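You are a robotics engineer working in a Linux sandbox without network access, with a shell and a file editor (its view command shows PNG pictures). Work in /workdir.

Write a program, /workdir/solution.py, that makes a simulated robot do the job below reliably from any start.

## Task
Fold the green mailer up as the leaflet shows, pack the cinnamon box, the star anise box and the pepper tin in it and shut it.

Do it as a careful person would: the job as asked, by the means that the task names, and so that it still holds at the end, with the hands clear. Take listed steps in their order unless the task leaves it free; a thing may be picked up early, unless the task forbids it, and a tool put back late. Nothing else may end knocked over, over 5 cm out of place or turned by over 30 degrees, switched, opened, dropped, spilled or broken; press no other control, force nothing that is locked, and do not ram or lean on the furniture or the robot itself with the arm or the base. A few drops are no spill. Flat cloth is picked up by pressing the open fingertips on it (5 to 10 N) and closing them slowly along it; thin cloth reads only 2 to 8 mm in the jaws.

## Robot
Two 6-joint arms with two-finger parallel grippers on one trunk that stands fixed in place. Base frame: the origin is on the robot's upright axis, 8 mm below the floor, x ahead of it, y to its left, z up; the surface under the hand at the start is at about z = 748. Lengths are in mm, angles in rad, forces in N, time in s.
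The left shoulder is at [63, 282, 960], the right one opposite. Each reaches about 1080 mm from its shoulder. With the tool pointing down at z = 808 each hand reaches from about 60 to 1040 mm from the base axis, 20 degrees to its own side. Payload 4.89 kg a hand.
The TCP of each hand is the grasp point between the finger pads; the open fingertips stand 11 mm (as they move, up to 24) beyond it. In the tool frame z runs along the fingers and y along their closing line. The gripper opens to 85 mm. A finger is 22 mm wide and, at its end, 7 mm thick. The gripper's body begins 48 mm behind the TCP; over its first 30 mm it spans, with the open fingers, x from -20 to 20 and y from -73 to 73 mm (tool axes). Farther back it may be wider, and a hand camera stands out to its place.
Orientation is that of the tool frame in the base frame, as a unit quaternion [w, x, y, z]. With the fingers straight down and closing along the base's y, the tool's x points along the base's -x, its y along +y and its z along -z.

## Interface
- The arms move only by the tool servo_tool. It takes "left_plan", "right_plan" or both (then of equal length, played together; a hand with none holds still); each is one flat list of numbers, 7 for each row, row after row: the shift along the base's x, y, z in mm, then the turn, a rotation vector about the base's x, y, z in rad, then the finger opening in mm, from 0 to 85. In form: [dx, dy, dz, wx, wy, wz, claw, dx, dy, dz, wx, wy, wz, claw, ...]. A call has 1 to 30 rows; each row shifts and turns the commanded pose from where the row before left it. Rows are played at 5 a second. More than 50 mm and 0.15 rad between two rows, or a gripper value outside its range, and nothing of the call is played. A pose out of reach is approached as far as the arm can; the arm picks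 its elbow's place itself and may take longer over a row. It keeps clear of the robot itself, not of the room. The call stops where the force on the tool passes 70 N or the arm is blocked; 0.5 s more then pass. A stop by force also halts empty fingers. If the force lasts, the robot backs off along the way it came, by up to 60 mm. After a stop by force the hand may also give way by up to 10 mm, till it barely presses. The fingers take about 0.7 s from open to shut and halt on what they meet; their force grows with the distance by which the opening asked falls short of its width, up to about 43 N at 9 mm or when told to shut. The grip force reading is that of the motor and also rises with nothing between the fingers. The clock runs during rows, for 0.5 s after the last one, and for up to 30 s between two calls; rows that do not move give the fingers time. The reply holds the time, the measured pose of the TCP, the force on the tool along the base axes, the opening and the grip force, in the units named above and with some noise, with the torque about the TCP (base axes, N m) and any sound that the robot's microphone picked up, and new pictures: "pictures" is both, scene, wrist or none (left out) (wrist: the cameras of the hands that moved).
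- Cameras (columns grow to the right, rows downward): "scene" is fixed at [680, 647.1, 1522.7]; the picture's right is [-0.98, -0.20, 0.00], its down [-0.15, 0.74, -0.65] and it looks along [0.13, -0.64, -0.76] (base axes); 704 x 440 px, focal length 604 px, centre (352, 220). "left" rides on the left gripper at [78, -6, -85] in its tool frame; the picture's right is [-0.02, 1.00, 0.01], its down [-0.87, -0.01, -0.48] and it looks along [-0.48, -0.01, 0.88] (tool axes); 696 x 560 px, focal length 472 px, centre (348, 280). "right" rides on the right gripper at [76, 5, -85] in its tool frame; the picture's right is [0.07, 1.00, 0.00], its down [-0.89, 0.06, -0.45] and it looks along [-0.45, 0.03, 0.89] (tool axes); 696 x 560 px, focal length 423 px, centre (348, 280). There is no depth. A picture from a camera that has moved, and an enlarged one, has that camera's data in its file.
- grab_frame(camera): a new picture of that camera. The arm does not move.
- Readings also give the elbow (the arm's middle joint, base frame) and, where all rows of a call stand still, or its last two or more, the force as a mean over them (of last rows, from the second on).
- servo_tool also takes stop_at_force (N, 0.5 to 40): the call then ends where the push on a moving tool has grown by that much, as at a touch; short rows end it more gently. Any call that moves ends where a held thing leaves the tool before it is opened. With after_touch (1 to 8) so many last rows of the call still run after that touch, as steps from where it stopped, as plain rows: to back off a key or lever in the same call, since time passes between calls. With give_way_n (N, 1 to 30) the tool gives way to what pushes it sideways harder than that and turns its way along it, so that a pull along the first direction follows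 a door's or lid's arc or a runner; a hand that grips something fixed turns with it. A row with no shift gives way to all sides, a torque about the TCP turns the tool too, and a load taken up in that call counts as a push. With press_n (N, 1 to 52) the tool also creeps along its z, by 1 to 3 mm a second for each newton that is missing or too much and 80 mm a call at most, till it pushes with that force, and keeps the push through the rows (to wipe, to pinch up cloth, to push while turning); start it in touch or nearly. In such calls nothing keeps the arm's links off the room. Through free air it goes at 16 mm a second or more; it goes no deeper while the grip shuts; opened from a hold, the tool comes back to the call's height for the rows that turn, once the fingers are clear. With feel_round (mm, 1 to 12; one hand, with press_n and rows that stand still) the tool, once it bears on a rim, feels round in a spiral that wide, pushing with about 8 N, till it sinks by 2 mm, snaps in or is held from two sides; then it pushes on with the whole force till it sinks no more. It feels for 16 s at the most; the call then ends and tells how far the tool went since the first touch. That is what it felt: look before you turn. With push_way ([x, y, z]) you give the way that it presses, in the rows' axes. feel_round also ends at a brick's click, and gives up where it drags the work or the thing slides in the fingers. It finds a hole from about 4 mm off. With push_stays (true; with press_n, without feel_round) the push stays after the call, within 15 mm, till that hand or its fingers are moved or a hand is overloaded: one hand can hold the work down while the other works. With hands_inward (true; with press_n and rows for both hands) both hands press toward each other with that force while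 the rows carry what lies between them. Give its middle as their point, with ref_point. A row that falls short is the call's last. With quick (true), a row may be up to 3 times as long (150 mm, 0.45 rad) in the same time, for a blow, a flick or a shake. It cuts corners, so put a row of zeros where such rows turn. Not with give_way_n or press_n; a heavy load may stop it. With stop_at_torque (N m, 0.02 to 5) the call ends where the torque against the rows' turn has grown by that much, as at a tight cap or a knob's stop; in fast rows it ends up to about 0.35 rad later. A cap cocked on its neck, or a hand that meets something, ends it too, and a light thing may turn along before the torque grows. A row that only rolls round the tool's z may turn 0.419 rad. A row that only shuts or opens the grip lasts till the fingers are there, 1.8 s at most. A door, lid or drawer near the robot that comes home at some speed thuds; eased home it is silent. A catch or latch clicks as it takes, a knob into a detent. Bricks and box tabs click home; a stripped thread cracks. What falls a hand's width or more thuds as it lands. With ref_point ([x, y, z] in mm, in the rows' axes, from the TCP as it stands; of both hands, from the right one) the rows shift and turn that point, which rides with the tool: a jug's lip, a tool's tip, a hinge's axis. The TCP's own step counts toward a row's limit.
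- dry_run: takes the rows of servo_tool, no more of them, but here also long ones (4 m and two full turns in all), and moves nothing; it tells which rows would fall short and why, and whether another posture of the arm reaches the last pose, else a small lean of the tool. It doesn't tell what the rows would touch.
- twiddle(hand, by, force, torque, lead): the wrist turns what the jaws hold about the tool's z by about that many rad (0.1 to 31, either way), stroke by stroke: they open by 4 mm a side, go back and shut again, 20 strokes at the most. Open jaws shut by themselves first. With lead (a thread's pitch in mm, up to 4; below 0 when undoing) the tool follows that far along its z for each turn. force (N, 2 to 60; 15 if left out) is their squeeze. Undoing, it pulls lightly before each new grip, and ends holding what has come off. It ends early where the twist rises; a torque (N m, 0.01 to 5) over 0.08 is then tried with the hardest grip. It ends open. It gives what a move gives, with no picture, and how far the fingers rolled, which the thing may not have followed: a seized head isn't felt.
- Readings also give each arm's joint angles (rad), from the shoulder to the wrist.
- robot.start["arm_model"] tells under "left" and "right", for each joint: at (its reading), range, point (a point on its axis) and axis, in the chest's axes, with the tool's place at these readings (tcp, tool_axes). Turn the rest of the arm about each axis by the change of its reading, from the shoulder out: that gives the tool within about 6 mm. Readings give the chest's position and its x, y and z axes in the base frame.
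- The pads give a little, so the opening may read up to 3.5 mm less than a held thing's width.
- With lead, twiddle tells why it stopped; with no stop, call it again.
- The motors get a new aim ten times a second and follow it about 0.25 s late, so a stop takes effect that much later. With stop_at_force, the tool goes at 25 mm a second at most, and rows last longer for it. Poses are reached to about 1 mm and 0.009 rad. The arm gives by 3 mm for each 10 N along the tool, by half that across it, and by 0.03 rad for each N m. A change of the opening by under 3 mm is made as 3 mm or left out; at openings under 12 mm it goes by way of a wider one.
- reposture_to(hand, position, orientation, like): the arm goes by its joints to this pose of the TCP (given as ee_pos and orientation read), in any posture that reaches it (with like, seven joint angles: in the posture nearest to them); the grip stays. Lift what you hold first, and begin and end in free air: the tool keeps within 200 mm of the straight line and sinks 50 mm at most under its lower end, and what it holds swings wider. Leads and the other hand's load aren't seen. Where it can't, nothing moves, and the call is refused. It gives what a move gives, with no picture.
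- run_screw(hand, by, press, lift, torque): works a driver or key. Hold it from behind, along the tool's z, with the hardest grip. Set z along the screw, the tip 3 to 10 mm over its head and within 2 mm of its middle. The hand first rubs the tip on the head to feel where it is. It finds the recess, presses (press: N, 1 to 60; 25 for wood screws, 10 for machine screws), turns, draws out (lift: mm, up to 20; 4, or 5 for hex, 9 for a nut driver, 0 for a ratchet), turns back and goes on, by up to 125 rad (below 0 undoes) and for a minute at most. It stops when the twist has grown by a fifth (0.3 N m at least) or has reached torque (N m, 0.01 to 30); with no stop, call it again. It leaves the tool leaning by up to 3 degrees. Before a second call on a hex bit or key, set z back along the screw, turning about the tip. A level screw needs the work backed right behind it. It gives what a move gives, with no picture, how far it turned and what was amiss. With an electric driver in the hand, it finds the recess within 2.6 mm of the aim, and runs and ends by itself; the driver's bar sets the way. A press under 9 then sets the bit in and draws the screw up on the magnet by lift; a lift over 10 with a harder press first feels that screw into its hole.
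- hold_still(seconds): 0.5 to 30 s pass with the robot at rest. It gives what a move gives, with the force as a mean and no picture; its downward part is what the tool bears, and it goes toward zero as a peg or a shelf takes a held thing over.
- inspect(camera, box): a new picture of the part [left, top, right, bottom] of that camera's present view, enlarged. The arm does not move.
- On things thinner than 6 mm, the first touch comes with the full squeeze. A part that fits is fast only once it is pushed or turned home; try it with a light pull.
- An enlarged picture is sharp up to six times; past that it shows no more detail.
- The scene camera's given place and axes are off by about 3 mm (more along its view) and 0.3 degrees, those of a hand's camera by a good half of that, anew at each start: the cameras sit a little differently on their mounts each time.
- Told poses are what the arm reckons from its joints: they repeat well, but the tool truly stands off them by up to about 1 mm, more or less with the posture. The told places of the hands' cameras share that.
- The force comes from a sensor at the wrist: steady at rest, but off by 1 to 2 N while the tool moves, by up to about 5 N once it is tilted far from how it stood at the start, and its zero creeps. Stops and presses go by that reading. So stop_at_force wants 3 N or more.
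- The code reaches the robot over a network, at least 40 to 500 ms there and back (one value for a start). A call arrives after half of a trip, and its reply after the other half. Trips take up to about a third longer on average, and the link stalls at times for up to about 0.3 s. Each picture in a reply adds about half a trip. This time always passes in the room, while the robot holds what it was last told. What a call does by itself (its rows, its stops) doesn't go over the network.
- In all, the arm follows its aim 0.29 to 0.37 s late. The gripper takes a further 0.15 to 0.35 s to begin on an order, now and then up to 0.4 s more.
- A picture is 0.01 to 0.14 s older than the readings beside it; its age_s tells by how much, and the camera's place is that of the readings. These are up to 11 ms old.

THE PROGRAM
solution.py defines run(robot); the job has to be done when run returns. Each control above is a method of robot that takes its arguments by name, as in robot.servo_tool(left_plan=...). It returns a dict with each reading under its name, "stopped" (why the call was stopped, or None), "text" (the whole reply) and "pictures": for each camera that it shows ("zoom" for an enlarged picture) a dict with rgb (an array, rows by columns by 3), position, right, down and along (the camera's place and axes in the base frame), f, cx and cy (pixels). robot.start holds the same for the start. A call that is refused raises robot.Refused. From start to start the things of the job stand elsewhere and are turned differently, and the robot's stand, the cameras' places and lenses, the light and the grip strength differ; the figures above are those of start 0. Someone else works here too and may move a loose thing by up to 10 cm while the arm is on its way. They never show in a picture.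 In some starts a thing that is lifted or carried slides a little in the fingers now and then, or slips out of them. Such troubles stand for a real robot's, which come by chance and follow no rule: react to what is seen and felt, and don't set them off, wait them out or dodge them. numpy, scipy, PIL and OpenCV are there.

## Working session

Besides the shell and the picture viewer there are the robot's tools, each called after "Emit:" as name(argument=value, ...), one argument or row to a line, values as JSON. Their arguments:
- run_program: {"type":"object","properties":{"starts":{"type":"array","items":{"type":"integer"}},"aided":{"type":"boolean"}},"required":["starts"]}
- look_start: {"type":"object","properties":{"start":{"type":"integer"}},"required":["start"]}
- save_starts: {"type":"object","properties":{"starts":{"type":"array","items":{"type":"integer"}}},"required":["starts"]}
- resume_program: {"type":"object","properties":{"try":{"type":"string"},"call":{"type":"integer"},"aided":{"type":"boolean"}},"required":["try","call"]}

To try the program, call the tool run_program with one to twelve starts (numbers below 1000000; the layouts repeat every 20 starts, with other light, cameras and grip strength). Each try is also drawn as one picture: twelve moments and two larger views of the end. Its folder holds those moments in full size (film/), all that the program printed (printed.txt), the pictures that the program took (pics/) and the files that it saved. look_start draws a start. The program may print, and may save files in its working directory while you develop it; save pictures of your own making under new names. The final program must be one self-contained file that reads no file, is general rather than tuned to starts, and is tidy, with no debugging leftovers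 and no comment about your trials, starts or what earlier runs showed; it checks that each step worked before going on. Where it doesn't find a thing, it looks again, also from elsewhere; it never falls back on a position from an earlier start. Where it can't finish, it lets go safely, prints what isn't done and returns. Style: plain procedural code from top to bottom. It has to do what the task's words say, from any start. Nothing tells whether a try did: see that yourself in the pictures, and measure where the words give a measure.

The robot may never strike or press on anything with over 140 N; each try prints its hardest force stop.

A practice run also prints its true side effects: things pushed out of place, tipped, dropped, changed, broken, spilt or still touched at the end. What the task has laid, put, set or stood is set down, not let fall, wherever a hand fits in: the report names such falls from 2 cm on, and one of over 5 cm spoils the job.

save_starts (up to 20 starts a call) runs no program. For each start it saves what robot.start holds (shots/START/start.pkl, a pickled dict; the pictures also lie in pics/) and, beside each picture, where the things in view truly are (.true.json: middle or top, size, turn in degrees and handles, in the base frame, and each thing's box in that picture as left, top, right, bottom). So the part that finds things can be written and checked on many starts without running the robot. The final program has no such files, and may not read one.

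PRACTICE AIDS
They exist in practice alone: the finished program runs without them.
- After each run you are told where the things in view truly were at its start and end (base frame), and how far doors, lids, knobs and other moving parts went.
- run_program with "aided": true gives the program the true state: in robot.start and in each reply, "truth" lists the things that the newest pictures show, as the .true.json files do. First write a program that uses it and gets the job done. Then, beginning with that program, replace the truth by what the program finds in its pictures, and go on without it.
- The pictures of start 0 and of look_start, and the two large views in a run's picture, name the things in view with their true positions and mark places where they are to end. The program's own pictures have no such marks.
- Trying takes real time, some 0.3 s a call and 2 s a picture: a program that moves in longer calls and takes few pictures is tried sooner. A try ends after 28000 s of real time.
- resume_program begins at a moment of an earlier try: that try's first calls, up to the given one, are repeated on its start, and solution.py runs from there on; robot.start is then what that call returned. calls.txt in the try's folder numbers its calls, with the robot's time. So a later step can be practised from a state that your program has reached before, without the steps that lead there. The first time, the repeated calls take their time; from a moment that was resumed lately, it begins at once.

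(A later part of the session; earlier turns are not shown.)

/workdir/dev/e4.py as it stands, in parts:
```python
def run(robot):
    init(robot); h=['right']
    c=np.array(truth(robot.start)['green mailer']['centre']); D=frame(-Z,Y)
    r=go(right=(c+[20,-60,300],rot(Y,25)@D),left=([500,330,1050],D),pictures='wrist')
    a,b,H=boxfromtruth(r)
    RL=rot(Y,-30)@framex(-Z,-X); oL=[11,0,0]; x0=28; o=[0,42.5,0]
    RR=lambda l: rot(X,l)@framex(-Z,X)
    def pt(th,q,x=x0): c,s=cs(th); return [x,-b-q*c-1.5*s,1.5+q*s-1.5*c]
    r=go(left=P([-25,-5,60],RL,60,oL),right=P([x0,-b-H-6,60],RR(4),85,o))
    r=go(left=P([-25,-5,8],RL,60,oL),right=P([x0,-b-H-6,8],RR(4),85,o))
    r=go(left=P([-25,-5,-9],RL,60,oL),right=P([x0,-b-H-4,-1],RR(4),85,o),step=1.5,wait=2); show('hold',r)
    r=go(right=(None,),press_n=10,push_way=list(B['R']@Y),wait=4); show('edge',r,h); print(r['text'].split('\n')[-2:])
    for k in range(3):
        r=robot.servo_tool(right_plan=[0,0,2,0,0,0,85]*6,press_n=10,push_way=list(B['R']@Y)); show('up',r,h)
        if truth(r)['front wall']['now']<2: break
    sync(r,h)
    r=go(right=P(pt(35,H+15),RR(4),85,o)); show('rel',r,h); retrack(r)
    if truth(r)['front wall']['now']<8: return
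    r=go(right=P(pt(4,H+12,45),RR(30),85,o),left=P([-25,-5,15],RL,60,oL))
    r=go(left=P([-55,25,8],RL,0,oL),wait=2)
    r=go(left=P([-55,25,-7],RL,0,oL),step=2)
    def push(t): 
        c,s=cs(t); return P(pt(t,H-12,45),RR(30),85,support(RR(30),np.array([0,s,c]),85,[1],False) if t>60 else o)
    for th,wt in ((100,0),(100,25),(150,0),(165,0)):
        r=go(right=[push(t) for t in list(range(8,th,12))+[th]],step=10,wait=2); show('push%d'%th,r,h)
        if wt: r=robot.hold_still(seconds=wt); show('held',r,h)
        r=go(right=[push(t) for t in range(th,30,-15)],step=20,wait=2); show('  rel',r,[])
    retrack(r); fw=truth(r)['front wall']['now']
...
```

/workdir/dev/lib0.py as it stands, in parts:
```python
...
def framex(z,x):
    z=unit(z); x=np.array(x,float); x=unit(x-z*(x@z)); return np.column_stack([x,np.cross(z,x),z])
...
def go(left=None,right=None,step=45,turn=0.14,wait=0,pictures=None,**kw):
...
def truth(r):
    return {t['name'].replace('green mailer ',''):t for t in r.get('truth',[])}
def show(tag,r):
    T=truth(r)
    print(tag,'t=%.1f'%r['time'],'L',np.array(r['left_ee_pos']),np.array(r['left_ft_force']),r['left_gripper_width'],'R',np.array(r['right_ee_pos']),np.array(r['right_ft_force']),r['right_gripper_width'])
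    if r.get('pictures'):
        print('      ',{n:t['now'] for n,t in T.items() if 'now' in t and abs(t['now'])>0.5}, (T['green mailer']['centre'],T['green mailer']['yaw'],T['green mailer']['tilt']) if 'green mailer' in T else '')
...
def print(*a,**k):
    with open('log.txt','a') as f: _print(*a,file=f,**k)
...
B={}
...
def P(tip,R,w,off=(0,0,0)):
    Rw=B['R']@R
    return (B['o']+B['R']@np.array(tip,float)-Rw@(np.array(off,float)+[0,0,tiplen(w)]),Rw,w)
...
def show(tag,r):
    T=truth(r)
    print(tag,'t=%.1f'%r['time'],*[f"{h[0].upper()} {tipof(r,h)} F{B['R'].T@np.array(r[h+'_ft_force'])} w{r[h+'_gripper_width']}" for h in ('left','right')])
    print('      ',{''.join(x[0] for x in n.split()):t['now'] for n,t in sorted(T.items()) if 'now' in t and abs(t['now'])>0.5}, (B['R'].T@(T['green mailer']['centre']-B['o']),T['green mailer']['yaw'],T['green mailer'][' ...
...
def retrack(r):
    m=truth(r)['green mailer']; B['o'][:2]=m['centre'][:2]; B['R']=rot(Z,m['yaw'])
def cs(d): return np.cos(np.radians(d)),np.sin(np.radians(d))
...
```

```bash
cd /workdir && python3 - <<'E'
s=open('dev/e4.py').read()
i=s.index("    r=go(right=(None,),press_n"); j=s.index("    r=go(right=P(pt(35,H+15)")
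s=s[:i]+"""    q=H-5
    r=go(right=P([x0,-b-q,-1],RR(4),85,o),step=3,wait=1); show('edge',r,h)
    for th in (0,5,10,15,20,25,30,35,40,45):
        c,s=cs(th); N=(B['R'].T@r['right_ft_force'])@[0,-c,s]; q-=np.clip((13-N)*0.3,-1,2)
        r=go(right=P(pt(th,q),RR(4),85,o),step=2); show('up%d q=%.1f'%(th,q),r,h)
        if th>8 and truth(r)['front wall']['now']<th-16: break
"""+s[j:]
s=s.replace("[-25,-5,-9]","[-25,-5,-14]")
open('dev/e4.py','w').write(s)
E
cat dev/lib0.py dev/e4.py > solution.py
```

```text
(no output)
```

Emit:
run_program(
  starts=[14],
  aided=true,
)

```text
start 14: the program ran to its end; ended at 19 s after 11 calls; force stops 0; side effects: spice mailer is still touched; picture: runs/014_start14/film.png
truly, at the start (base frame, mm): green mailer middle [662.0, 26.0, 732.0], turned -88.0 degrees; cinnamon box middle [748.0, -293.0, 740.0], turned 147.0 degrees; green mailer inside top [667.0, 26.0, 733.0], turned -88.0 degrees; star anise box middle [857.0, 236.0, 739.0], turned -5.0 degrees; pepper tin middle [625.0, 286.0, 739.0], turned 14.0 degrees; green mailer left inner wall middle [656.0, 220.0, 732.0], turned to -0.0 degrees (shut 90.0, open 0.0); green mailer left front ear middle [575.0, 139.0, 732.0], turned to -0.0 degrees (shut 90.0, open 0.0); green mailer left wall top middle [657.0, 187.0, 732.0], turned to -0.0 degrees (shut 90.0, open 0.0); green mailer left outer wall middle [658.0, 153.0, 732.0], turned to -0.0 degrees (shut 90.0, open 0.0); green mailer left back ear middle [742.0, 144.0, 732.0], turned to 0.0 degrees (shut 90.0, open 0.0); green mailer front wall middle [578.0, 24.0, 732.0], turned to 0.0 degrees (shut 90.0, open 0.0); green mailer right inner wall middle [668.0, -168.0, 732.0], turned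 to -0.0 degrees (shut 90.0, open 0.0); green mailer right front ear middle [582.0, -92.0, 732.0], turned to -0.0 degrees (shut 90.0, open 0.0); green mailer right wall top middle [667.0, -134.0, 732.0], turned to -0.0 degrees (shut 90.0, open 0.0); green mailer right outer wall middle [666.0, -100.0, 732.0], turned to -0.0 degrees (shut 90.0, open 0.0); green mailer back wall middle [747.0, 29.0, 732.0], turned to -0.0 degrees (shut 90.0, open 0.0)
truly, at the end (base frame, mm): green mailer middle [666.0, 27.0, 732.0], turned -87.0 degrees; cinnamon box middle [748.0, -293.0, 740.0], turned 147.0 degrees; green mailer inside top [670.0, 28.0, 733.0], turned -87.0 degrees; star anise box middle [857.0, 236.0, 739.0], turned -5.0 degrees; pepper tin middle [625.0, 286.0, 739.0], turned 14.0 degrees; green mailer front wall middle [581.0, 23.0, 732.0], turned to 0.0 degrees (shut 90.0, open 0.0); green mailer back wall middle [751.0, 32.0, 732.0], turned to 0.0 degrees (shut 90.0, open 0.0); green mailer right front ear middle [588.0, -92.0, 732.0], turned to 0.0 degrees (shut 90.0, open 0.0); green mailer left outer wall middle [660.0, 154.0, 732.0], turned to 0.1 degrees (shut 90.0, open 0.0); green mailer left front ear middle [577.0, 139.0, 732.0], turned to 0.0 degrees (shut 90.0, open 0.0); green mailer left back ear middle [744.0, 147.0, 732.0], turned to 0.0 degrees (shut 90.0, open 0.0); green mailer left wall top middle [658.0, 188.0, 732.0], turned to 0.0 degrees (shut 90.0, open 0.0); green mailer right outer wall middle [672.0, -99.0, 732.0], turned to 0.1 degrees (shut 90.0, open 0.0); green mailer right wall top middle [674.0, -133.0, 732.0], turned to -0.0 degrees (shut 90.0, open 0.0); green mailer right back ear middle [755.0, -84.0, 732.0], turned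 to 0.0 degrees (shut 90.0, open 0.0); green mailer left inner wall middle [656.0, 221.0, 732.0], turned to 0.0 degrees (shut 90.0, open 0.0)
truly, parts that move: green mailer left inner wall turns from 90 (shut) to 0 (open) degrees: -0 at the start, -0 to -0 on the way, 0 at the end; green mailer left front ear turns from 90 (shut) to 0 (open) degrees: -0 at the start, -0 to -0 on the way, 0 at the end; green mailer left wall top turns from 90 (shut) to 0 (open) degrees: -0 at the start, -0 to -0 on the way, 0 at the end; green mailer left outer wall turns from 90 (shut) to 0 (open) degrees: -0 at the start, -0 to 0.1 on the way, 0.1 at the end; green mailer left back ear turns from 90 (shut) to 0 (open) degrees: 0 at the start, 0 to 0 on the way, 0 at the end; green mailer front wall turns from 90 (shut) to 0 (open) degrees: 0 at the start, 0 to 9.8 on the way, 0 at the end; green mailer right inner wall turns from 90 (shut) to 0 (open) degrees: -0 at the start, -0 to -0 on the way, -0 at the end; green mailer right front ear turns from 90 (shut) to 0 (open) degrees: -0 at the start, -0 to -0 on the way, 0 at the end
```

```bash
cd /workdir && for d in $(ls -d runs/* | tail -1); do cat $d/log.txt; done
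```

```text
box [662.   26.  729.7] -88.0 95.7 54.1 61.22789973276157
hold t=11 L[-15.5 -4.0 7.7] F[2.6 -5.1 33.2] R[28.5 -77.4 3.3] F[-0.6 -1.0 3.8]  box 0.0 0.0 -88
edge t=12 R[28.7 -71.0 3.0] F[0.7 -10.7 5.5]  box -1.0 1.0 -88
up0 q=55.5 t=13 R[28.7 -70.8 3.1] F[1.4 -11.9 2.6]  box -0.9 2.0 -88
up5 q=55.3 t=14 R[28.8 -69.8 6.9] F[0.3 -8.2 -1.0] fw=3 box -0.9 2.0 -88
up10 q=53.7 t=16 R[28.7 -69.1 10.5] F[0.7 -10.1 -1.2] fw=7 box -0.9 3.0 -87
up15 q=52.7 t=17 R[29.3 -67.4 14.5] F[0.3 -11.0 -1.5] fw=10 box -0.9 4.0 -87
up20 q=51.7 t=18 R[29.1 -60.9 21.2] F[0.3 -0.5 -0.4]  box -0.9 4.0 -87
rel t=19 R[28.9 -75.0 47.3] F[0.5 -0.0 -0.5]  box -0.9 4.0 -87
```

```bash
cd /workdir && python3 - <<'E'
s=open('dev/e4.py').read()
i=s.index("    r=go(left=P([-25,-5,60]"); j=s.index("    r=go(left=P([-55,25,8]")
s=s[:i]+"""    RS=framex(-Z,-Y); oS=[-11,0,0]
    r=go(left=P([0,0,60],RL,0,oL),right=P([0,-b-H-6,60],RS,50,oS))
    r=go(left=P([0,0,8],RL,0,oL),right=P([0,-b-H-6,8],RS,50,oS))
    r=go(left=P([0,0,-9],RL,0,oL),right=P([0,-b-H-4,-1.5],RS,50,oS),step=1.5,wait=2); show('hold',r)
    ths=[0,0,5,10,15,20,25,30,35,40]; sl=[1,6]+[6+t*0.5 for t in ths[2:]]
    r=go(right=[P(np.array(pt(t,H,0))+[0,s,-1.5],RS,50,oS) for t,s in zip(ths,sl)],left=[P([0,max(0,s-6)*.9,-9],RL,0,oL) for s in sl],step=3.5); show('up',r)
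    r=go(right=P(pt(35,H+15),RS,50,oS)); show('rel',r,h); retrack(r)
    if truth(r)['front wall']['now']<8: return
    r=go(left=P([0,-2,15],RL,0,oL))
    r=go(right=P(pt(35,H+25,45),RR(30),85,o))
    r=go(right=P(pt(6,H+12,45),RR(30),85,o))
"""+s[j:]
open('dev/e4.py','w').write(s)
E
cat dev/lib0.py dev/e4.py > solution.py
```

```text
(no output)
```

Emit:
run_program(
  starts=[14],
  aided=true,
)

```text
start 14: the program ran to its end; ended at 16 s after 6 calls; force stops 0; side effects: spice mailer is still touched; picture: runs/015_start14/film.png
truly, at the start (base frame, mm): green mailer middle [662.0, 26.0, 732.0], turned -88.0 degrees; cinnamon box middle [748.0, -293.0, 740.0], turned 147.0 degrees; green mailer inside top [667.0, 26.0, 733.0], turned -88.0 degrees; star anise box middle [857.0, 236.0, 739.0], turned -5.0 degrees; pepper tin middle [625.0, 286.0, 739.0], turned 14.0 degrees; green mailer left inner wall middle [656.0, 220.0, 732.0], turned to -0.0 degrees (shut 90.0, open 0.0); green mailer left front ear middle [575.0, 139.0, 732.0], turned to -0.0 degrees (shut 90.0, open 0.0); green mailer left wall top middle [657.0, 187.0, 732.0], turned to -0.0 degrees (shut 90.0, open 0.0); green mailer left outer wall middle [658.0, 153.0, 732.0], turned to -0.0 degrees (shut 90.0, open 0.0); green mailer left back ear middle [742.0, 144.0, 732.0], turned to 0.0 degrees (shut 90.0, open 0.0); green mailer front wall middle [578.0, 24.0, 732.0], turned to 0.0 degrees (shut 90.0, open 0.0); green mailer right inner wall middle [668.0, -168.0, 732.0], turned to -0.0 degrees (shut 90.0, open 0.0); green mailer right front ear middle [582.0, -92.0, 732.0], turned to -0.0 degrees (shut 90.0, open 0.0); green mailer right wall top middle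 [667.0, -134.0, 732.0], turned to -0.0 degrees (shut 90.0, open 0.0); green mailer right outer wall middle [666.0, -100.0, 732.0], turned to -0.0 degrees (shut 90.0, open 0.0); green mailer back wall middle [747.0, 29.0, 732.0], turned to -0.0 degrees (shut 90.0, open 0.0)
truly, at the end (base frame, mm): green mailer middle [682.0, 24.0, 732.0], turned -88.0 degrees; cinnamon box middle [748.0, -293.0, 740.0], turned 147.0 degrees; green mailer inside top [686.0, 25.0, 733.0], turned -88.0 degrees; star anise box middle [857.0, 236.0, 739.0], turned -5.0 degrees; pepper tin middle [625.0, 286.0, 739.0], turned 14.0 degrees; green mailer front wall middle [597.0, 22.0, 732.0], turned to 1.0 degrees (shut 90.0, open 0.0); green mailer back wall middle [767.0, 27.0, 732.0], turned to 0.0 degrees (shut 90.0, open 0.0); green mailer left outer wall middle [677.0, 151.0, 732.0], turned to 0.0 degrees (shut 90.0, open 0.0); green mailer right front ear middle [602.0, -94.0, 732.0], turned to 0.0 degrees (shut 90.0, open 0.0); green mailer right outer wall middle [686.0, -102.0, 732.0], turned to 0.0 degrees (shut 90.0, open 0.0); green mailer left front ear middle [594.0, 137.0, 732.0], turned to 0.0 degrees (shut 90.0, open 0.0); green mailer left back ear middle [761.0, 143.0, 732.0], turned to 0.0 degrees (shut 90.0, open 0.0); green mailer right back ear middle [769.0, -88.0, 732.0], turned to 0.0 degrees (shut 90.0, open 0.0); green mailer left wall top middle [676.0, 185.0, 732.0], turned to -0.0 degrees (shut 90.0, open 0.0); green mailer right wall top middle [687.0, -136.0, 732.0], turned to -0.0 degrees (shut 90.0, open 0.0); green mailer lid middle [850.0, 30.0, 732.0], turned to -0.0 degrees (shut 90.0, open 0.0)
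truly, parts that move: green mailer left inner wall turns from 90 (shut) to 0 (open) degrees: -0 at the start, -0 to -0 on the way, -0 at the end; green mailer left front ear turns from 90 (shut) to 0 (open) degrees: -0 at the start, -0 to -0 on the way, 0 at the end; green mailer left wall top turns from 90 (shut) to 0 (open) degrees: -0 at the start, -0 to -0 on the way, -0 at the end; green mailer left outer wall turns from 90 (shut) to 0 (open) degrees: -0 at the start, -0 to -0 on the way, 0 at the end; green mailer left back ear turns from 90 (shut) to 0 (open) degrees: 0 at the start, 0 to 0 on the way, 0 at the end; green mailer front wall turns from 90 (shut) to 0 (open) degrees: 0 at the start, 0 to 1 on the way, 1 at the end; green mailer right inner wall turns from 90 (shut) to 0 (open) degrees: -0 at the start, -0 to -0 on the way, -0 at the end; green mailer right front ear turns from 90 (shut) to 0 (open) degrees: -0 at the start, -0 to -0 on the way, 0 at the end
```

```bash
cd /workdir && for d in $(ls -d runs/* | tail -1); do cat $d/log.txt; done
```

```text
box [662.   26.  729.7] -88.0 95.7 54.1 61.22789973276157
hold t=10 L[8.9 0.1 7.7] F[1.1 -6.9 22.6] R[0.3 -130.6 0.3] F[0.4 -0.6 1.0]  box 0.0 0.0 -88
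up t=14 L[9.1 17.0 7.6] F[-0.0 -9.0 21.9] R[-0.0 -86.8 39.8] F[0.5 -0.1 -0.5] fw=1 box 2.7 19.9 -88
rel t=16 R[27.8 -128.7 45.5] F[0.1 -0.1 0.0] fw=1 box 2.7 19.9 -88
```

```bash
cd /workdir; ls; ls runs; cat dev/lib0.py
```

```text
dev
pics
runs
shots
solution.py
start0
002_start9
003_start4
004_start4
005_start4
006_start4
007_start4
008_start4
009_start4
010_start4
011_start4
012_start4
013_start14
013_start15
014_start14
015_start14
import numpy as np, json, pickle
from scipy.spatial.transform import Rotation as Rot
from PIL import Image
np.set_printoptions(precision=1,suppress=True,linewidth=200)
S={}
def quatR(q): return Rot.from_quat([q[1],q[2],q[3],q[0]]).as_matrix()
def unit(v):
    v=np.array(v,float); return v/np.linalg.norm(v)
def frame(z,y):
    z=unit(z); y=np.array(y,float); y=unit(y-z*(y@z)); return np.column_stack([np.cross(y,z),y,z])
def framex(z,x):
    z=unit(z); x=np.array(x,float); x=unit(x-z*(x@z)); return np.column_stack([x,np.cross(z,x),z])
def rot(axis,deg): return Rot.from_rotvec(unit(axis)*np.radians(deg)).as_matrix()
def sync(r,hands=('left','right')):
    for h in hands:
        S[h]=[np.array(r[h+'_ee_pos'],float),quatR(r[h+'_orientation']),S[h][2] if h in S else float(np.clip(r[h+'_gripper_width'],0,85))]
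def init(robot):
    S['robot']=robot; S['last']=robot.start; sync(robot.start)
    for h in ('left','right'):
        if S[h][2]<3: S[h][2]=0.
def rows(a,b,n):
    w=Rot.from_matrix(b[1]@a[1].T).as_rotvec()/n; d=(b[0]-a[0])/n
    return [[*d,*w,b[2]] for i in range(n)]
def need(a,b,step,turn):
    return int(max(1,np.ceil(np.linalg.norm(b[0]-a[0])/step-1e-6),np.ceil(np.linalg.norm(Rot.from_matrix(b[1]@a[1].T).as_rotvec())/turn-1e-6)))
def go(left=None,right=None,step=45,turn=0.14,wait=0,pictures=None,**kw):
    W={h:(w if isinstance(w,list) else [w]) for h,w in (('left',left),('right',right)) if w is not None}
    plan={h:[] for h in W}; cur={h:S[h] for h in W}
    for i in range(max(len(w) for w in W.values())):
        nxt={}
        for h,w in W.items():
            t=w[min(i,len(w)-1)]; t=list(t)+[None]*(3-len(t))
            nxt[h]=[cur[h][k] if t[k] is None else (np.array(t[k],float) if k<2 else float(t[k])) for k in range(3)]
        n=max(need(cur[h],nxt[h],step,turn) for h in W)
        for h in W: plan[h]+=rows(cur[h],nxt[h],n)
        cur=nxt
    for h in W: plan[h]+=[[0]*6+[cur[h][2]]]*wait
    N=len(next(iter(plan.values())))
    for i in range(0,N,30):
        a={h+'_plan':[float(v) for r in plan[h][i:i+30] for v in r] for h in W}
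        if pictures and i+30>=N: a['pictures']=pictures
        r=S['robot'].servo_tool(**a,**kw); S['last']=r
        snd=[l for l in r['text'].split('\n') if 'sound' in l or 'heard' in l]
        if snd: print('   SOUND',snd)
        if r['stopped']:
            print('   STOPPED',r['stopped']) if 'as was asked' not in r['stopped'] else 0
            for h in W: S[h][2]=cur[h][2]
            sync(r); return r
    for h in W: S[h]=cur[h]
    return r
def truth(r):
    return {t['name'].replace('green mailer ',''):t for t in r.get('truth',[])}
def show(tag,r):
    T=truth(r)
    print(tag,'t=%.1f'%r['time'],'L',np.array(r['left_ee_pos']),np.array(r['left_ft_force']),r['left_gripper_width'],'R',np.array(r['right_ee_pos']),np.array(r['right_ft_force']),r['right_gripper_width'])
    if r.get('pictures'):
        print('      ',{n:t['now'] for n,t in T.items() if 'now' in t and abs(t['now'])>0.5}, (T['green mailer']['centre'],T['green mailer']['yaw'],T['green mailer']['tilt']) if 'green mailer' in T else '')
_print=print
def print(*a,**k):
    with open('log.txt','a') as f: _print(*a,file=f,**k)
def tiplen(w): return 11+np.sqrt(57.5**2-(37-(85-w)/2)**2)-44
B={}
def setbox(c,yaw,a,b,H):
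    B.update(o=np.array(c,float),R=rot([0,0,1],yaw),a=a,b=b,H=H)
def P(tip,R,w,off=(0,0,0)):
    Rw=B['R']@R
    return (B['o']+B['R']@np.array(tip,float)-Rw@(np.array(off,float)+[0,0,tiplen(w)]),Rw,w)
def tipof(r,h,off=(0,0,0)):
    R=quatR(r[h+'_orientation']); return B['R'].T@(np.array(r[h+'_ee_pos'])+R@(np.array(off,float)+[0,0,tiplen(min(85,r[h+'_gripper_width']))])-B['o'])
def show(tag,r):
    T=truth(r)
    print(tag,'t=%.1f'%r['time'],*[f"{h[0].upper()} {tipof(r,h)} F{B['R'].T@np.array(r[h+'_ft_force'])} w{r[h+'_gripper_width']}" for h in ('left','right')])
    print('      ',{''.join(x[0] for x in n.split()):t['now'] for n,t in sorted(T.items()) if 'now' in t and abs(t['now'])>0.5}, (B['R'].T@(T['green mailer']['centre']-B['o']),T['green mailer']['yaw'],T['green mailer']['tilt']) if 'green mailer' in T else '')
X,Y,Z=np.eye(3)
def show(tag,r):
    T=truth(r); f=lambda v:' '.join('%.1f'%x for x in v)
    print(tag,'t=%.0f'%r['time'],*[f"{h[0].upper()}[{f(tipof(r,h))}] F[{f(B['R'].T@np.array(r[h+'_ft_force']))}]" for h in ('left','right')],
     ' '.join('%s=%.0f'%(''.join(x[0] for x in n.split()),t['now']) for n,t in sorted(T.items()) if 'now' in t and abs(t['now'])>0.5), 'box %s %d %d'%(f(B['R'].T@(T['green mailer']['centre']-B['o'])),T['green mailer']['yaw'],T['green mailer']['tilt']) if 'green mailer' in T else '')
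def show(tag,r,hands=('left','right')):
    T=truth(r); f=lambda v:' '.join('%.1f'%x for x in v)
    print(tag,'t=%.0f'%r['time'],*[f"{h[0].upper()}[{f(tipof(r,h))}] F[{f(B['R'].T@np.array(r[h+'_ft_force']))}]" for h in hands],
     ' '.join('%s=%.0f'%(''.join(x[0] for x in n.split()),t['now']) for n,t in sorted(T.items()) if 'now' in t and abs(t['now'])>0.5), 'box %s %d'%(f((B['R'].T@(T['green mailer']['centre']-B['o']))[:2]),T['green mailer']['yaw']) if 'green mailer' in T else '')
def boxfromtruth(r):
    T=truth(r); m=T['green mailer']; c=np.array(m['centre']); yaw=m['yaw']; Hs=[]
    for s in ('left','right'):
        if s+' inner wall' in T: Hs.append(np.linalg.norm(T[s+' inner wall']['pivot']-c)-7.3)
        if s+' wall top' in T: Hs.append(np.linalg.norm(T[s+' wall top']['pivot']-c))
    a=m['size'][0]/2+.2
    setbox([c[0],c[1],m['foot_top_z'][0]-.3],yaw,a,m['size'][1]/2+.1,np.mean(Hs)-a)
    print('box',B['o'],yaw,B['a'],B['b'],B['H']); return B['a'],B['b'],B['H']
def retrack(r):
    m=truth(r)['green mailer']; B['o'][:2]=m['centre'][:2]; B['R']=rot(Z,m['yaw'])
def cs(d): return np.cos(np.radians(d)),np.sin(np.radians(d))
def support(R,n,w,which=(1,-1),back=True):
    pts=[[x,s*(w/2+y),z] for s in which for x,y,z in ([(11,0,0),(-11,0,0),(11,6.5,0),(-11,6.5,0)]+[(6.5,12.5,-7),(-6.5,12.5,-7)]*back)]
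    pts=np.array(pts); d=pts@(R.T@n); return pts[d>d.max()-.01].mean(0)
```

```bash
cd /workdir; cat dev/e4.py; cat dev/kin.py; cat dev/rect.py; cat dev/truth.py; cat dev/mont.py
```

```text
def run(robot):
    init(robot); h=['right']
    c=np.array(truth(robot.start)['green mailer']['centre']); D=frame(-Z,Y)
    r=go(right=(c+[20,-60,300],rot(Y,25)@D),left=([500,330,1050],D),pictures='wrist')
    a,b,H=boxfromtruth(r)
    RL=rot(Y,-30)@framex(-Z,-X); oL=[11,0,0]; x0=28; o=[0,42.5,0]
    RR=lambda l: rot(X,l)@framex(-Z,X)
    def pt(th,q,x=x0): c,s=cs(th); return [x,-b-q*c-1.5*s,1.5+q*s-1.5*c]
    RS=framex(-Z,-Y); oS=[-11,0,0]
    r=go(left=P([0,0,60],RL,0,oL),right=P([0,-b-H-6,60],RS,50,oS))
    r=go(left=P([0,0,8],RL,0,oL),right=P([0,-b-H-6,8],RS,50,oS))
    r=go(left=P([0,0,-9],RL,0,oL),right=P([0,-b-H-4,-1.5],RS,50,oS),step=1.5,wait=2); show('hold',r)
    ths=[0,0,5,10,15,20,25,30,35,40]; sl=[1,6]+[6+t*0.5 for t in ths[2:]]
    r=go(right=[P(np.array(pt(t,H,0))+[0,s,-1.5],RS,50,oS) for t,s in zip(ths,sl)],left=[P([0,max(0,s-6)*.9,-9],RL,0,oL) for s in sl],step=3.5); show('up',r)
    r=go(right=P(pt(35,H+15),RS,50,oS)); show('rel',r,h); retrack(r)
    if truth(r)['front wall']['now']<8: return
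    r=go(left=P([0,-2,15],RL,0,oL))
    r=go(right=P(pt(35,H+25,45),RR(30),85,o))
    r=go(right=P(pt(6,H+12,45),RR(30),85,o))
    r=go(left=P([-55,25,8],RL,0,oL),wait=2)
    r=go(left=P([-55,25,-7],RL,0,oL),step=2)
    def push(t): 
        c,s=cs(t); return P(pt(t,H-12,45),RR(30),85,support(RR(30),np.array([0,s,c]),85,[1],False) if t>60 else o)
    for th,wt in ((100,0),(100,25),(150,0),(165,0)):
        r=go(right=[push(t) for t in list(range(8,th,12))+[th]],step=10,wait=2); show('push%d'%th,r,h)
        if wt: r=robot.hold_still(seconds=wt); show('held',r,h)
        r=go(right=[push(t) for t in range(th,30,-15)],step=20,wait=2); show('  rel',r,[])
    retrack(r); fw=truth(r)['front wall']['now']
    RV=framex(-Z,-Y); W=rot(X,90-fw)
    def ear(t):
        c,s=cs(t); q=np.array([30*c+14*s,30*s-14*c,H-32]); return P(np.array([a-3.6,-b,1.5])+W@q,RV,0)
    r=go(right=P([a,-b-70,H+30],RV,0)); r=go(right=ear(-50))
    for th in (90,140,170,185,200):
        r=go(right=[ear(t) for t in list(range(-40,th,20))+[th]],step=12,wait=2); show('ear%d'%th,r,h)
        r=go(right=[ear(t) for t in range(th,-40,-25)],step=20,wait=2); show('  rel',r,[])
import numpy as np, pickle
from scipy.spatial.transform import Rotation as Rot
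AM=pickle.load(open('/workdir/shots/0/start.pkl','rb'))['arm_model']
CH=np.array([0,0,960.]); IDX=[0,1,3,4,5,6]
def rv(w):
    t=np.linalg.norm(w)
    if t<1e-12: return np.eye(3)
    k=w/t; K=np.array([[0,-k[2],k[1]],[k[2],0,-k[0]],[-k[1],k[0],0]]); return np.eye(3)+np.sin(t)*K+(1-np.cos(t))*K@K
def fk(h,q):
    m=AM[h]; R=np.eye(3); t=CH.copy(); pts=[];axs=[]
    for j,i in enumerate(IDX):
        p=np.array(m['point'][i]); ax=np.array(m['axis'][i]); pts.append(R@p+t); axs.append(R@ax)
        Q=rv(ax*(q[j]-m['at'][i])); t=t+R@(p-Q@p); R=R@Q
    return R@np.array(m['tcp'])+t, R@np.array(m['tool_axes']).T, np.array(pts), np.array(axs)
def ik(h,p,R,q=None):
    m=AM[h]; lo,hi=np.array(m['range'])[IDX].T
    q=np.array(m['at'])[IDX] if q is None else q.copy()
    for it in range(120):
        c,Rc,pts,axs=fk(h,q)
        e=np.r_[(p-c)/300,Rot.from_matrix(R@Rc.T).as_rotvec()]
        if np.linalg.norm(e)<1e-4: return q,True
        J=np.vstack([np.cross(axs,c-pts).T/300,axs.T])
        d=np.linalg.solve(J.T@J+1e-4*np.eye(6),J.T@e); d*=min(1,0.2/np.abs(d).max()); q=np.clip(q+d,lo,hi)
    return q,False
def tiplen(w): return 11+np.sqrt(57.5**2-(37-(85-w)/2)**2)-44
def hand_boxes(w):
    T=tiplen(w); o=w/2; L=[]
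    for s in (1,-1):
        def add(n,x,y0,y1,z0,z1): L.append((n,[-x,min(s*y0,s*y1),z0],[x,max(s*y0,s*y1),z1]))
        add('pad',11,o,o+6.5,T-37,T); add('back',8,o+6,o+12.5,T-43,T-6); add('knuckle',14,o+2,o+29,T-56,T-42)
        top=60+4*w/85
        for k in range(4):
            z1=T-56+(-72-(T-56))*k/4; z0=T-56+(-72-(T-56))*(k+1)/4
            add('link',20,max(2,o+2-(o-5)*(k+1)/3),max(o+29+(top-o-29)*min(1,(k+1.6)/4),o+29+(top-o-29)*k/4),z0,z1)
    L+=[('palm',[-20,-43,-103],[20,43,-65]),('palm',[-15,-22,-70],[15,22,-48]),('drv',[-13,-50-18*w/85,-78-17*w/85],[13,50+18*w/85,-65]),('body',[-38,-24,-200],[38,24,-102]),('body',[-24,-38,-200],[24,38,-102]),('box',[-55,-18,-121],[-29,18,-83]),('cam',[64,-20,-118],[102,20,-83]),('stalk',[38,-9,-130],[70,9,-104])]
    return L
def boxpts(lo,hi,step=7):
    g=[np.linspace(l,u,max(2,int((u-l)/step)+2)) for l,u in zip(lo,hi)]
    P=np.stack(np.meshgrid(*g),-1).reshape(-1,3); return P[((P==lo)|(P==hi)).any(1)]
_c={}
def hand_pts(w):
    k=round(w)
    if k not in _c:
        L=hand_boxes(k); ps=[boxpts(np.array(l,float),np.array(u,float)) for n,l,u in L]
        _c[k]=(np.vstack(ps),np.concatenate([[n]*len(p) for (n,_,_),p in zip(L,ps)]))
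    return _c[k]
def dist_to_hand(P,pose,skip=()):
    Q=(P-pose[0])@pose[1]; best=(1e9,'',0)
    for n,l,u in hand_boxes(pose[2]):
        if n in skip: continue
        d=np.maximum(np.array(l)-Q,Q-np.array(u)); d=np.linalg.norm(np.maximum(d,0),axis=1)+np.minimum(d.max(1),0)
        i=d.argmin()
        if d[i]<best[0]: best=(d[i],n,i)
    return best
def hands_gap(A,Bp):
    P,n=hand_pts(A[2]); d=dist_to_hand(P@A[1].T+A[0],Bp); return round(float(d[0]),1),str(n[d[2]]),d[1]
def arm_balls(h,q):
    c,R,p,ax=fk(h,q); z=R[:,2]; w3=c-242*z; u=(w3-p[4])/100
    seg=[(c-110*z,c-265*z,43),(w3,p[4]-25*u,43),(p[4],p[3],45),(p[3],p[2],48),(p[2],p[1]+(p[2]-p[0]),62)]
    return np.vstack([np.c_[np.linspace(s,e,12),[r]*12] for s,e,r in seg])
def arms_gap(ql,qr):
    A=arm_balls('left',ql);Bb=arm_balls('right',qr)
    return (np.linalg.norm(A[:,None,:3]-Bb[None,:,:3],axis=2)-A[:,None,3]-Bb[None,:,3]).min()
def lowest(pose,skip=('pad','back')):
    P,n=hand_pts(pose[2]); z=(P@pose[1].T+pose[0])[:,2]+1e3*np.isin(n,skip); return round(float(z.min()),1),str(n[z.argmin()])
import json,numpy as np,cv2
from PIL import Image
def loadpic(f):
    p=json.load(open(f[:-4]+'.json')); p={k:(np.array(v) if isinstance(v,list) else v) for k,v in p.items()}
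    p['rgb']=np.array(Image.open(f).convert('RGB')); return p
def proj(p,P):
    d=P-p['position']; z=d@p['along']; return p['cx']+p['f']*(d@p['right'])/z-0.5, p['cy']+p['f']*(d@p['down'])/z-0.5
def rect(ps,o,ex,ey,xr,yr,sc,grid=10):
    X,Y=np.meshgrid(np.arange(xr[0],xr[1],1/sc),np.arange(yr[1],yr[0],-1/sc))
    P=np.array(o)+X[...,None]*np.array(ex)+Y[...,None]*np.array(ey)
    out=np.zeros(X.shape+(3,),np.uint8)
    for p in ps:
        u,v=proj(p,P); h,w=p['rgb'].shape[:2]; ok=(u>=-.5)&(u<=w-.5)&(v>=-.5)&(v<=h-.5)
        out[ok]=cv2.remap(p['rgb'],u.astype('f4'),v.astype('f4'),cv2.INTER_CUBIC,borderMode=cv2.BORDER_REPLICATE)[ok]
    out=(255*(out/255.)**0.7).astype(np.uint8)
    if grid:
        g=out.copy()
        for x in range(int(np.ceil(xr[0]/grid))*grid,xr[1],grid):
            c=int(round((x-xr[0])*sc)); cv2.line(g,(c,0),(c,9999),(255,255,0) if x%50==0 else (255,255,255))
        for y in range(int(np.ceil(yr[0]/grid))*grid,yr[1],grid):
            c=int(round((yr[1]-y)*sc)); cv2.line(g,(0,c),(9999,c),(255,255,0) if y%50==0 else (255,255,255))
        out=cv2.addWeighted(out,.75,g,.25,0)
        for x in range(int(np.ceil(xr[0]/50))*50,xr[1],50): cv2.putText(out,str(x),(int((x-xr[0])*sc),12),0,.45,(255,0,0))
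        for y in range(int(np.ceil(yr[0]/50))*50,yr[1],50): cv2.putText(out,str(y),(0,int((yr[1]-y)*sc)),0,.45,(255,0,0))
    return out
import json,pickle,numpy as np
def truth(s):
    T={}
    for c in ('scene','left','right'):
        for t in json.load(open(f'/workdir/shots/{s}/pics/000_{c}.true.json'))['things']:
            T[t['name'].replace('green mailer ','')]=t
    return T
def start(s): return pickle.load(open(f'/workdir/shots/{s}/start.pkl','rb'))
import sys,glob
from PIL import Image, ImageDraw
def mont(fs,out,cols=3,sc=1.0):
    ims=[Image.open(f).convert('RGB') for f in fs]
    ims=[i.resize((int(i.width*sc),int(i.height*sc)),Image.LANCZOS) for i in ims]
    w=max(i.width for i in ims);h=max(i.height for i in ims)
    W=Image.new('RGB',(w*min(cols,len(ims)),h*((len(ims)+cols-1)//cols)))
    d=ImageDraw.Draw(W)
    for k,i in enumerate(ims):
        W.paste(i,((k%cols)*w,(k//cols)*h)); d.text(((k%cols)*w+3,(k//cols)*h+3),fs[k].split('/')[-1][:-4],fill=(255,255,0))
    W.save(out)
if __name__=='__main__':
    mont(sys.argv[3:],'/workdir/dev/v.png',int(sys.argv[1]),float(sys.argv[2]))
```

View /workdir/start0/pics/000_scene.png

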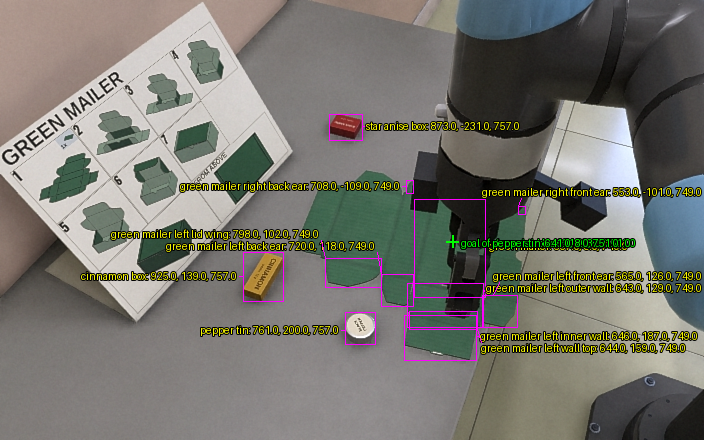

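```bash
cd /workdir; python3 -c "
import sys; sys.path.insert(0,'dev')
from truth import *
T=truth(4)
for n,t in T.items(): print(n, {k:v for k,v in t.items() if k not in ('name','box')})
"; ls dev; ls pics | head -30
```

```text
green mailer {'centre': [421.0, 63.0, 735.0], 'size': [177.0, 102.0, 3.0], 'yaw': -81.0, 'tilt': 0, 'foot_top_z': [734.0, 737.0]}
cinnamon box {'centre': [483.0, 298.0, 743.0], 'size': [75.0, 30.0, 19.0], 'yaw': 33.0, 'tilt': 0, 'foot_top_z': [734.0, 753.0]}
inside {'top': [425.0, 64.0, 737.0], 'size': [133.0, 76.0], 'yaw': -81.0}
star anise box {'centre': [474.0, -241.0, 742.0], 'size': [54.0, 42.0, 18.0], 'yaw': -34.0, 'tilt': 0, 'foot_top_z': [734.0, 751.0]}
pepper tin {'centre': [335.0, 376.0, 743.0], 'size': [44.0, 44.0, 18.0], 'yaw': 0.0, 'tilt': 0, 'foot_top_z': [734.0, 752.0]}
right back ear {'centre': [514.0, -31.0, 735.0], 'handles': [[513.0, -49.0, 735.0]], 'moves': 'turns', 'axis': [-0.99, -0.16, 0.0], 'pivot': [512.0, -9.0, 735.0], 'now': 0.0, 'shut_open': [90.0, 0.0]}
right lid wing {'centre': [590.0, -9.0, 735.0], 'handles': [[603.0, -25.0, 735.0]], 'moves': 'turns', 'axis': [-0.99, -0.16, 0.0], 'pivot': [585.0, 10.0, 735.0], 'now': 0.0, 'shut_open': [90.0, 0.0]}
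right wall top {'centre': [444.0, -82.0, 735.0], 'moves': 'turns', 'axis': [-0.99, -0.16, 0.0], 'pivot': [443.0, -78.0, 735.0], 'now': -0.0, 'shut_open': [90.0, 0.0]}
right inner wall {'centre': [449.0, -111.0, 735.0], 'handles': [[452.0, -130.0, 735.0]], 'moves': 'turns', 'axis': [-0.99, -0.16, 0.0], 'pivot': [445.0, -85.0, 735.0], 'now': -0.0, 'shut_open': [90.0, 0.0]}
right outer wall {'centre': [439.0, -52.0, 735.0], 'moves': 'turns', 'axis': [-0.99, -0.16, 0.0], 'pivot': [435.0, -25.0, 735.0], 'now': -0.0, 'shut_open': [90.0, 0.0]}
back wall {'centre': [499.0, 75.0, 735.0], 'moves': 'turns', 'axis': [0.16, -0.99, 0.0], 'pivot': [472.0, 71.0, 735.0], 'now': -0.0, 'shut_open': [90.0, 0.0]}
lid {'centre': [574.0, 87.0, 735.0], 'moves': 'turns', 'axis': [0.16, -0.99, 0.0], 'pivot': [525.0, 79.0, 735.0], 'now': -0.0, 'shut_open': [90.0, 0.0]}
right front ear {'centre': [362.0, -56.0, 735.0], 'handles': [[368.0, -72.0, 735.0]], 'moves': 'turns', 'axis': [-0.99, -0.16, 0.0], 'pivot': [356.0, -34.0, 735.0], 'now': -0.0, 'shut_open': [90.0, 0.0]}
tuck flap {'centre': [647.0, 99.0, 735.0], 'handles': [[662.0, 101.0, 735.0]], 'moves': 'turns', 'axis': [0.16, -0.99, 0.0], 'pivot': [623.0, 95.0, 735.0], 'now': -0.0, 'shut_open': [90.0, 0.0]}
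mailer leaflet {'centre': [809.0, 82.0, 866.0], 'size': [420.0, 193.0, 265.0], 'yaw': -84.0, 'tilt': 0, 'foot_top_z': [734.0, 999.0]}
front wall {'centre': [344.0, 51.0, 735.0], 'moves': 'turns', 'axis': [-0.16, 0.99, 0.0], 'pivot': [370.0, 55.0, 735.0], 'now': 0.0, 'shut_open': [90.0, 0.0]}
e1.py
e2.py
e3.py
e4.py
kin.py
l.png
lib0.py
m0.png
m1.png
mont.py
rect.py
truth.py
v.png
```

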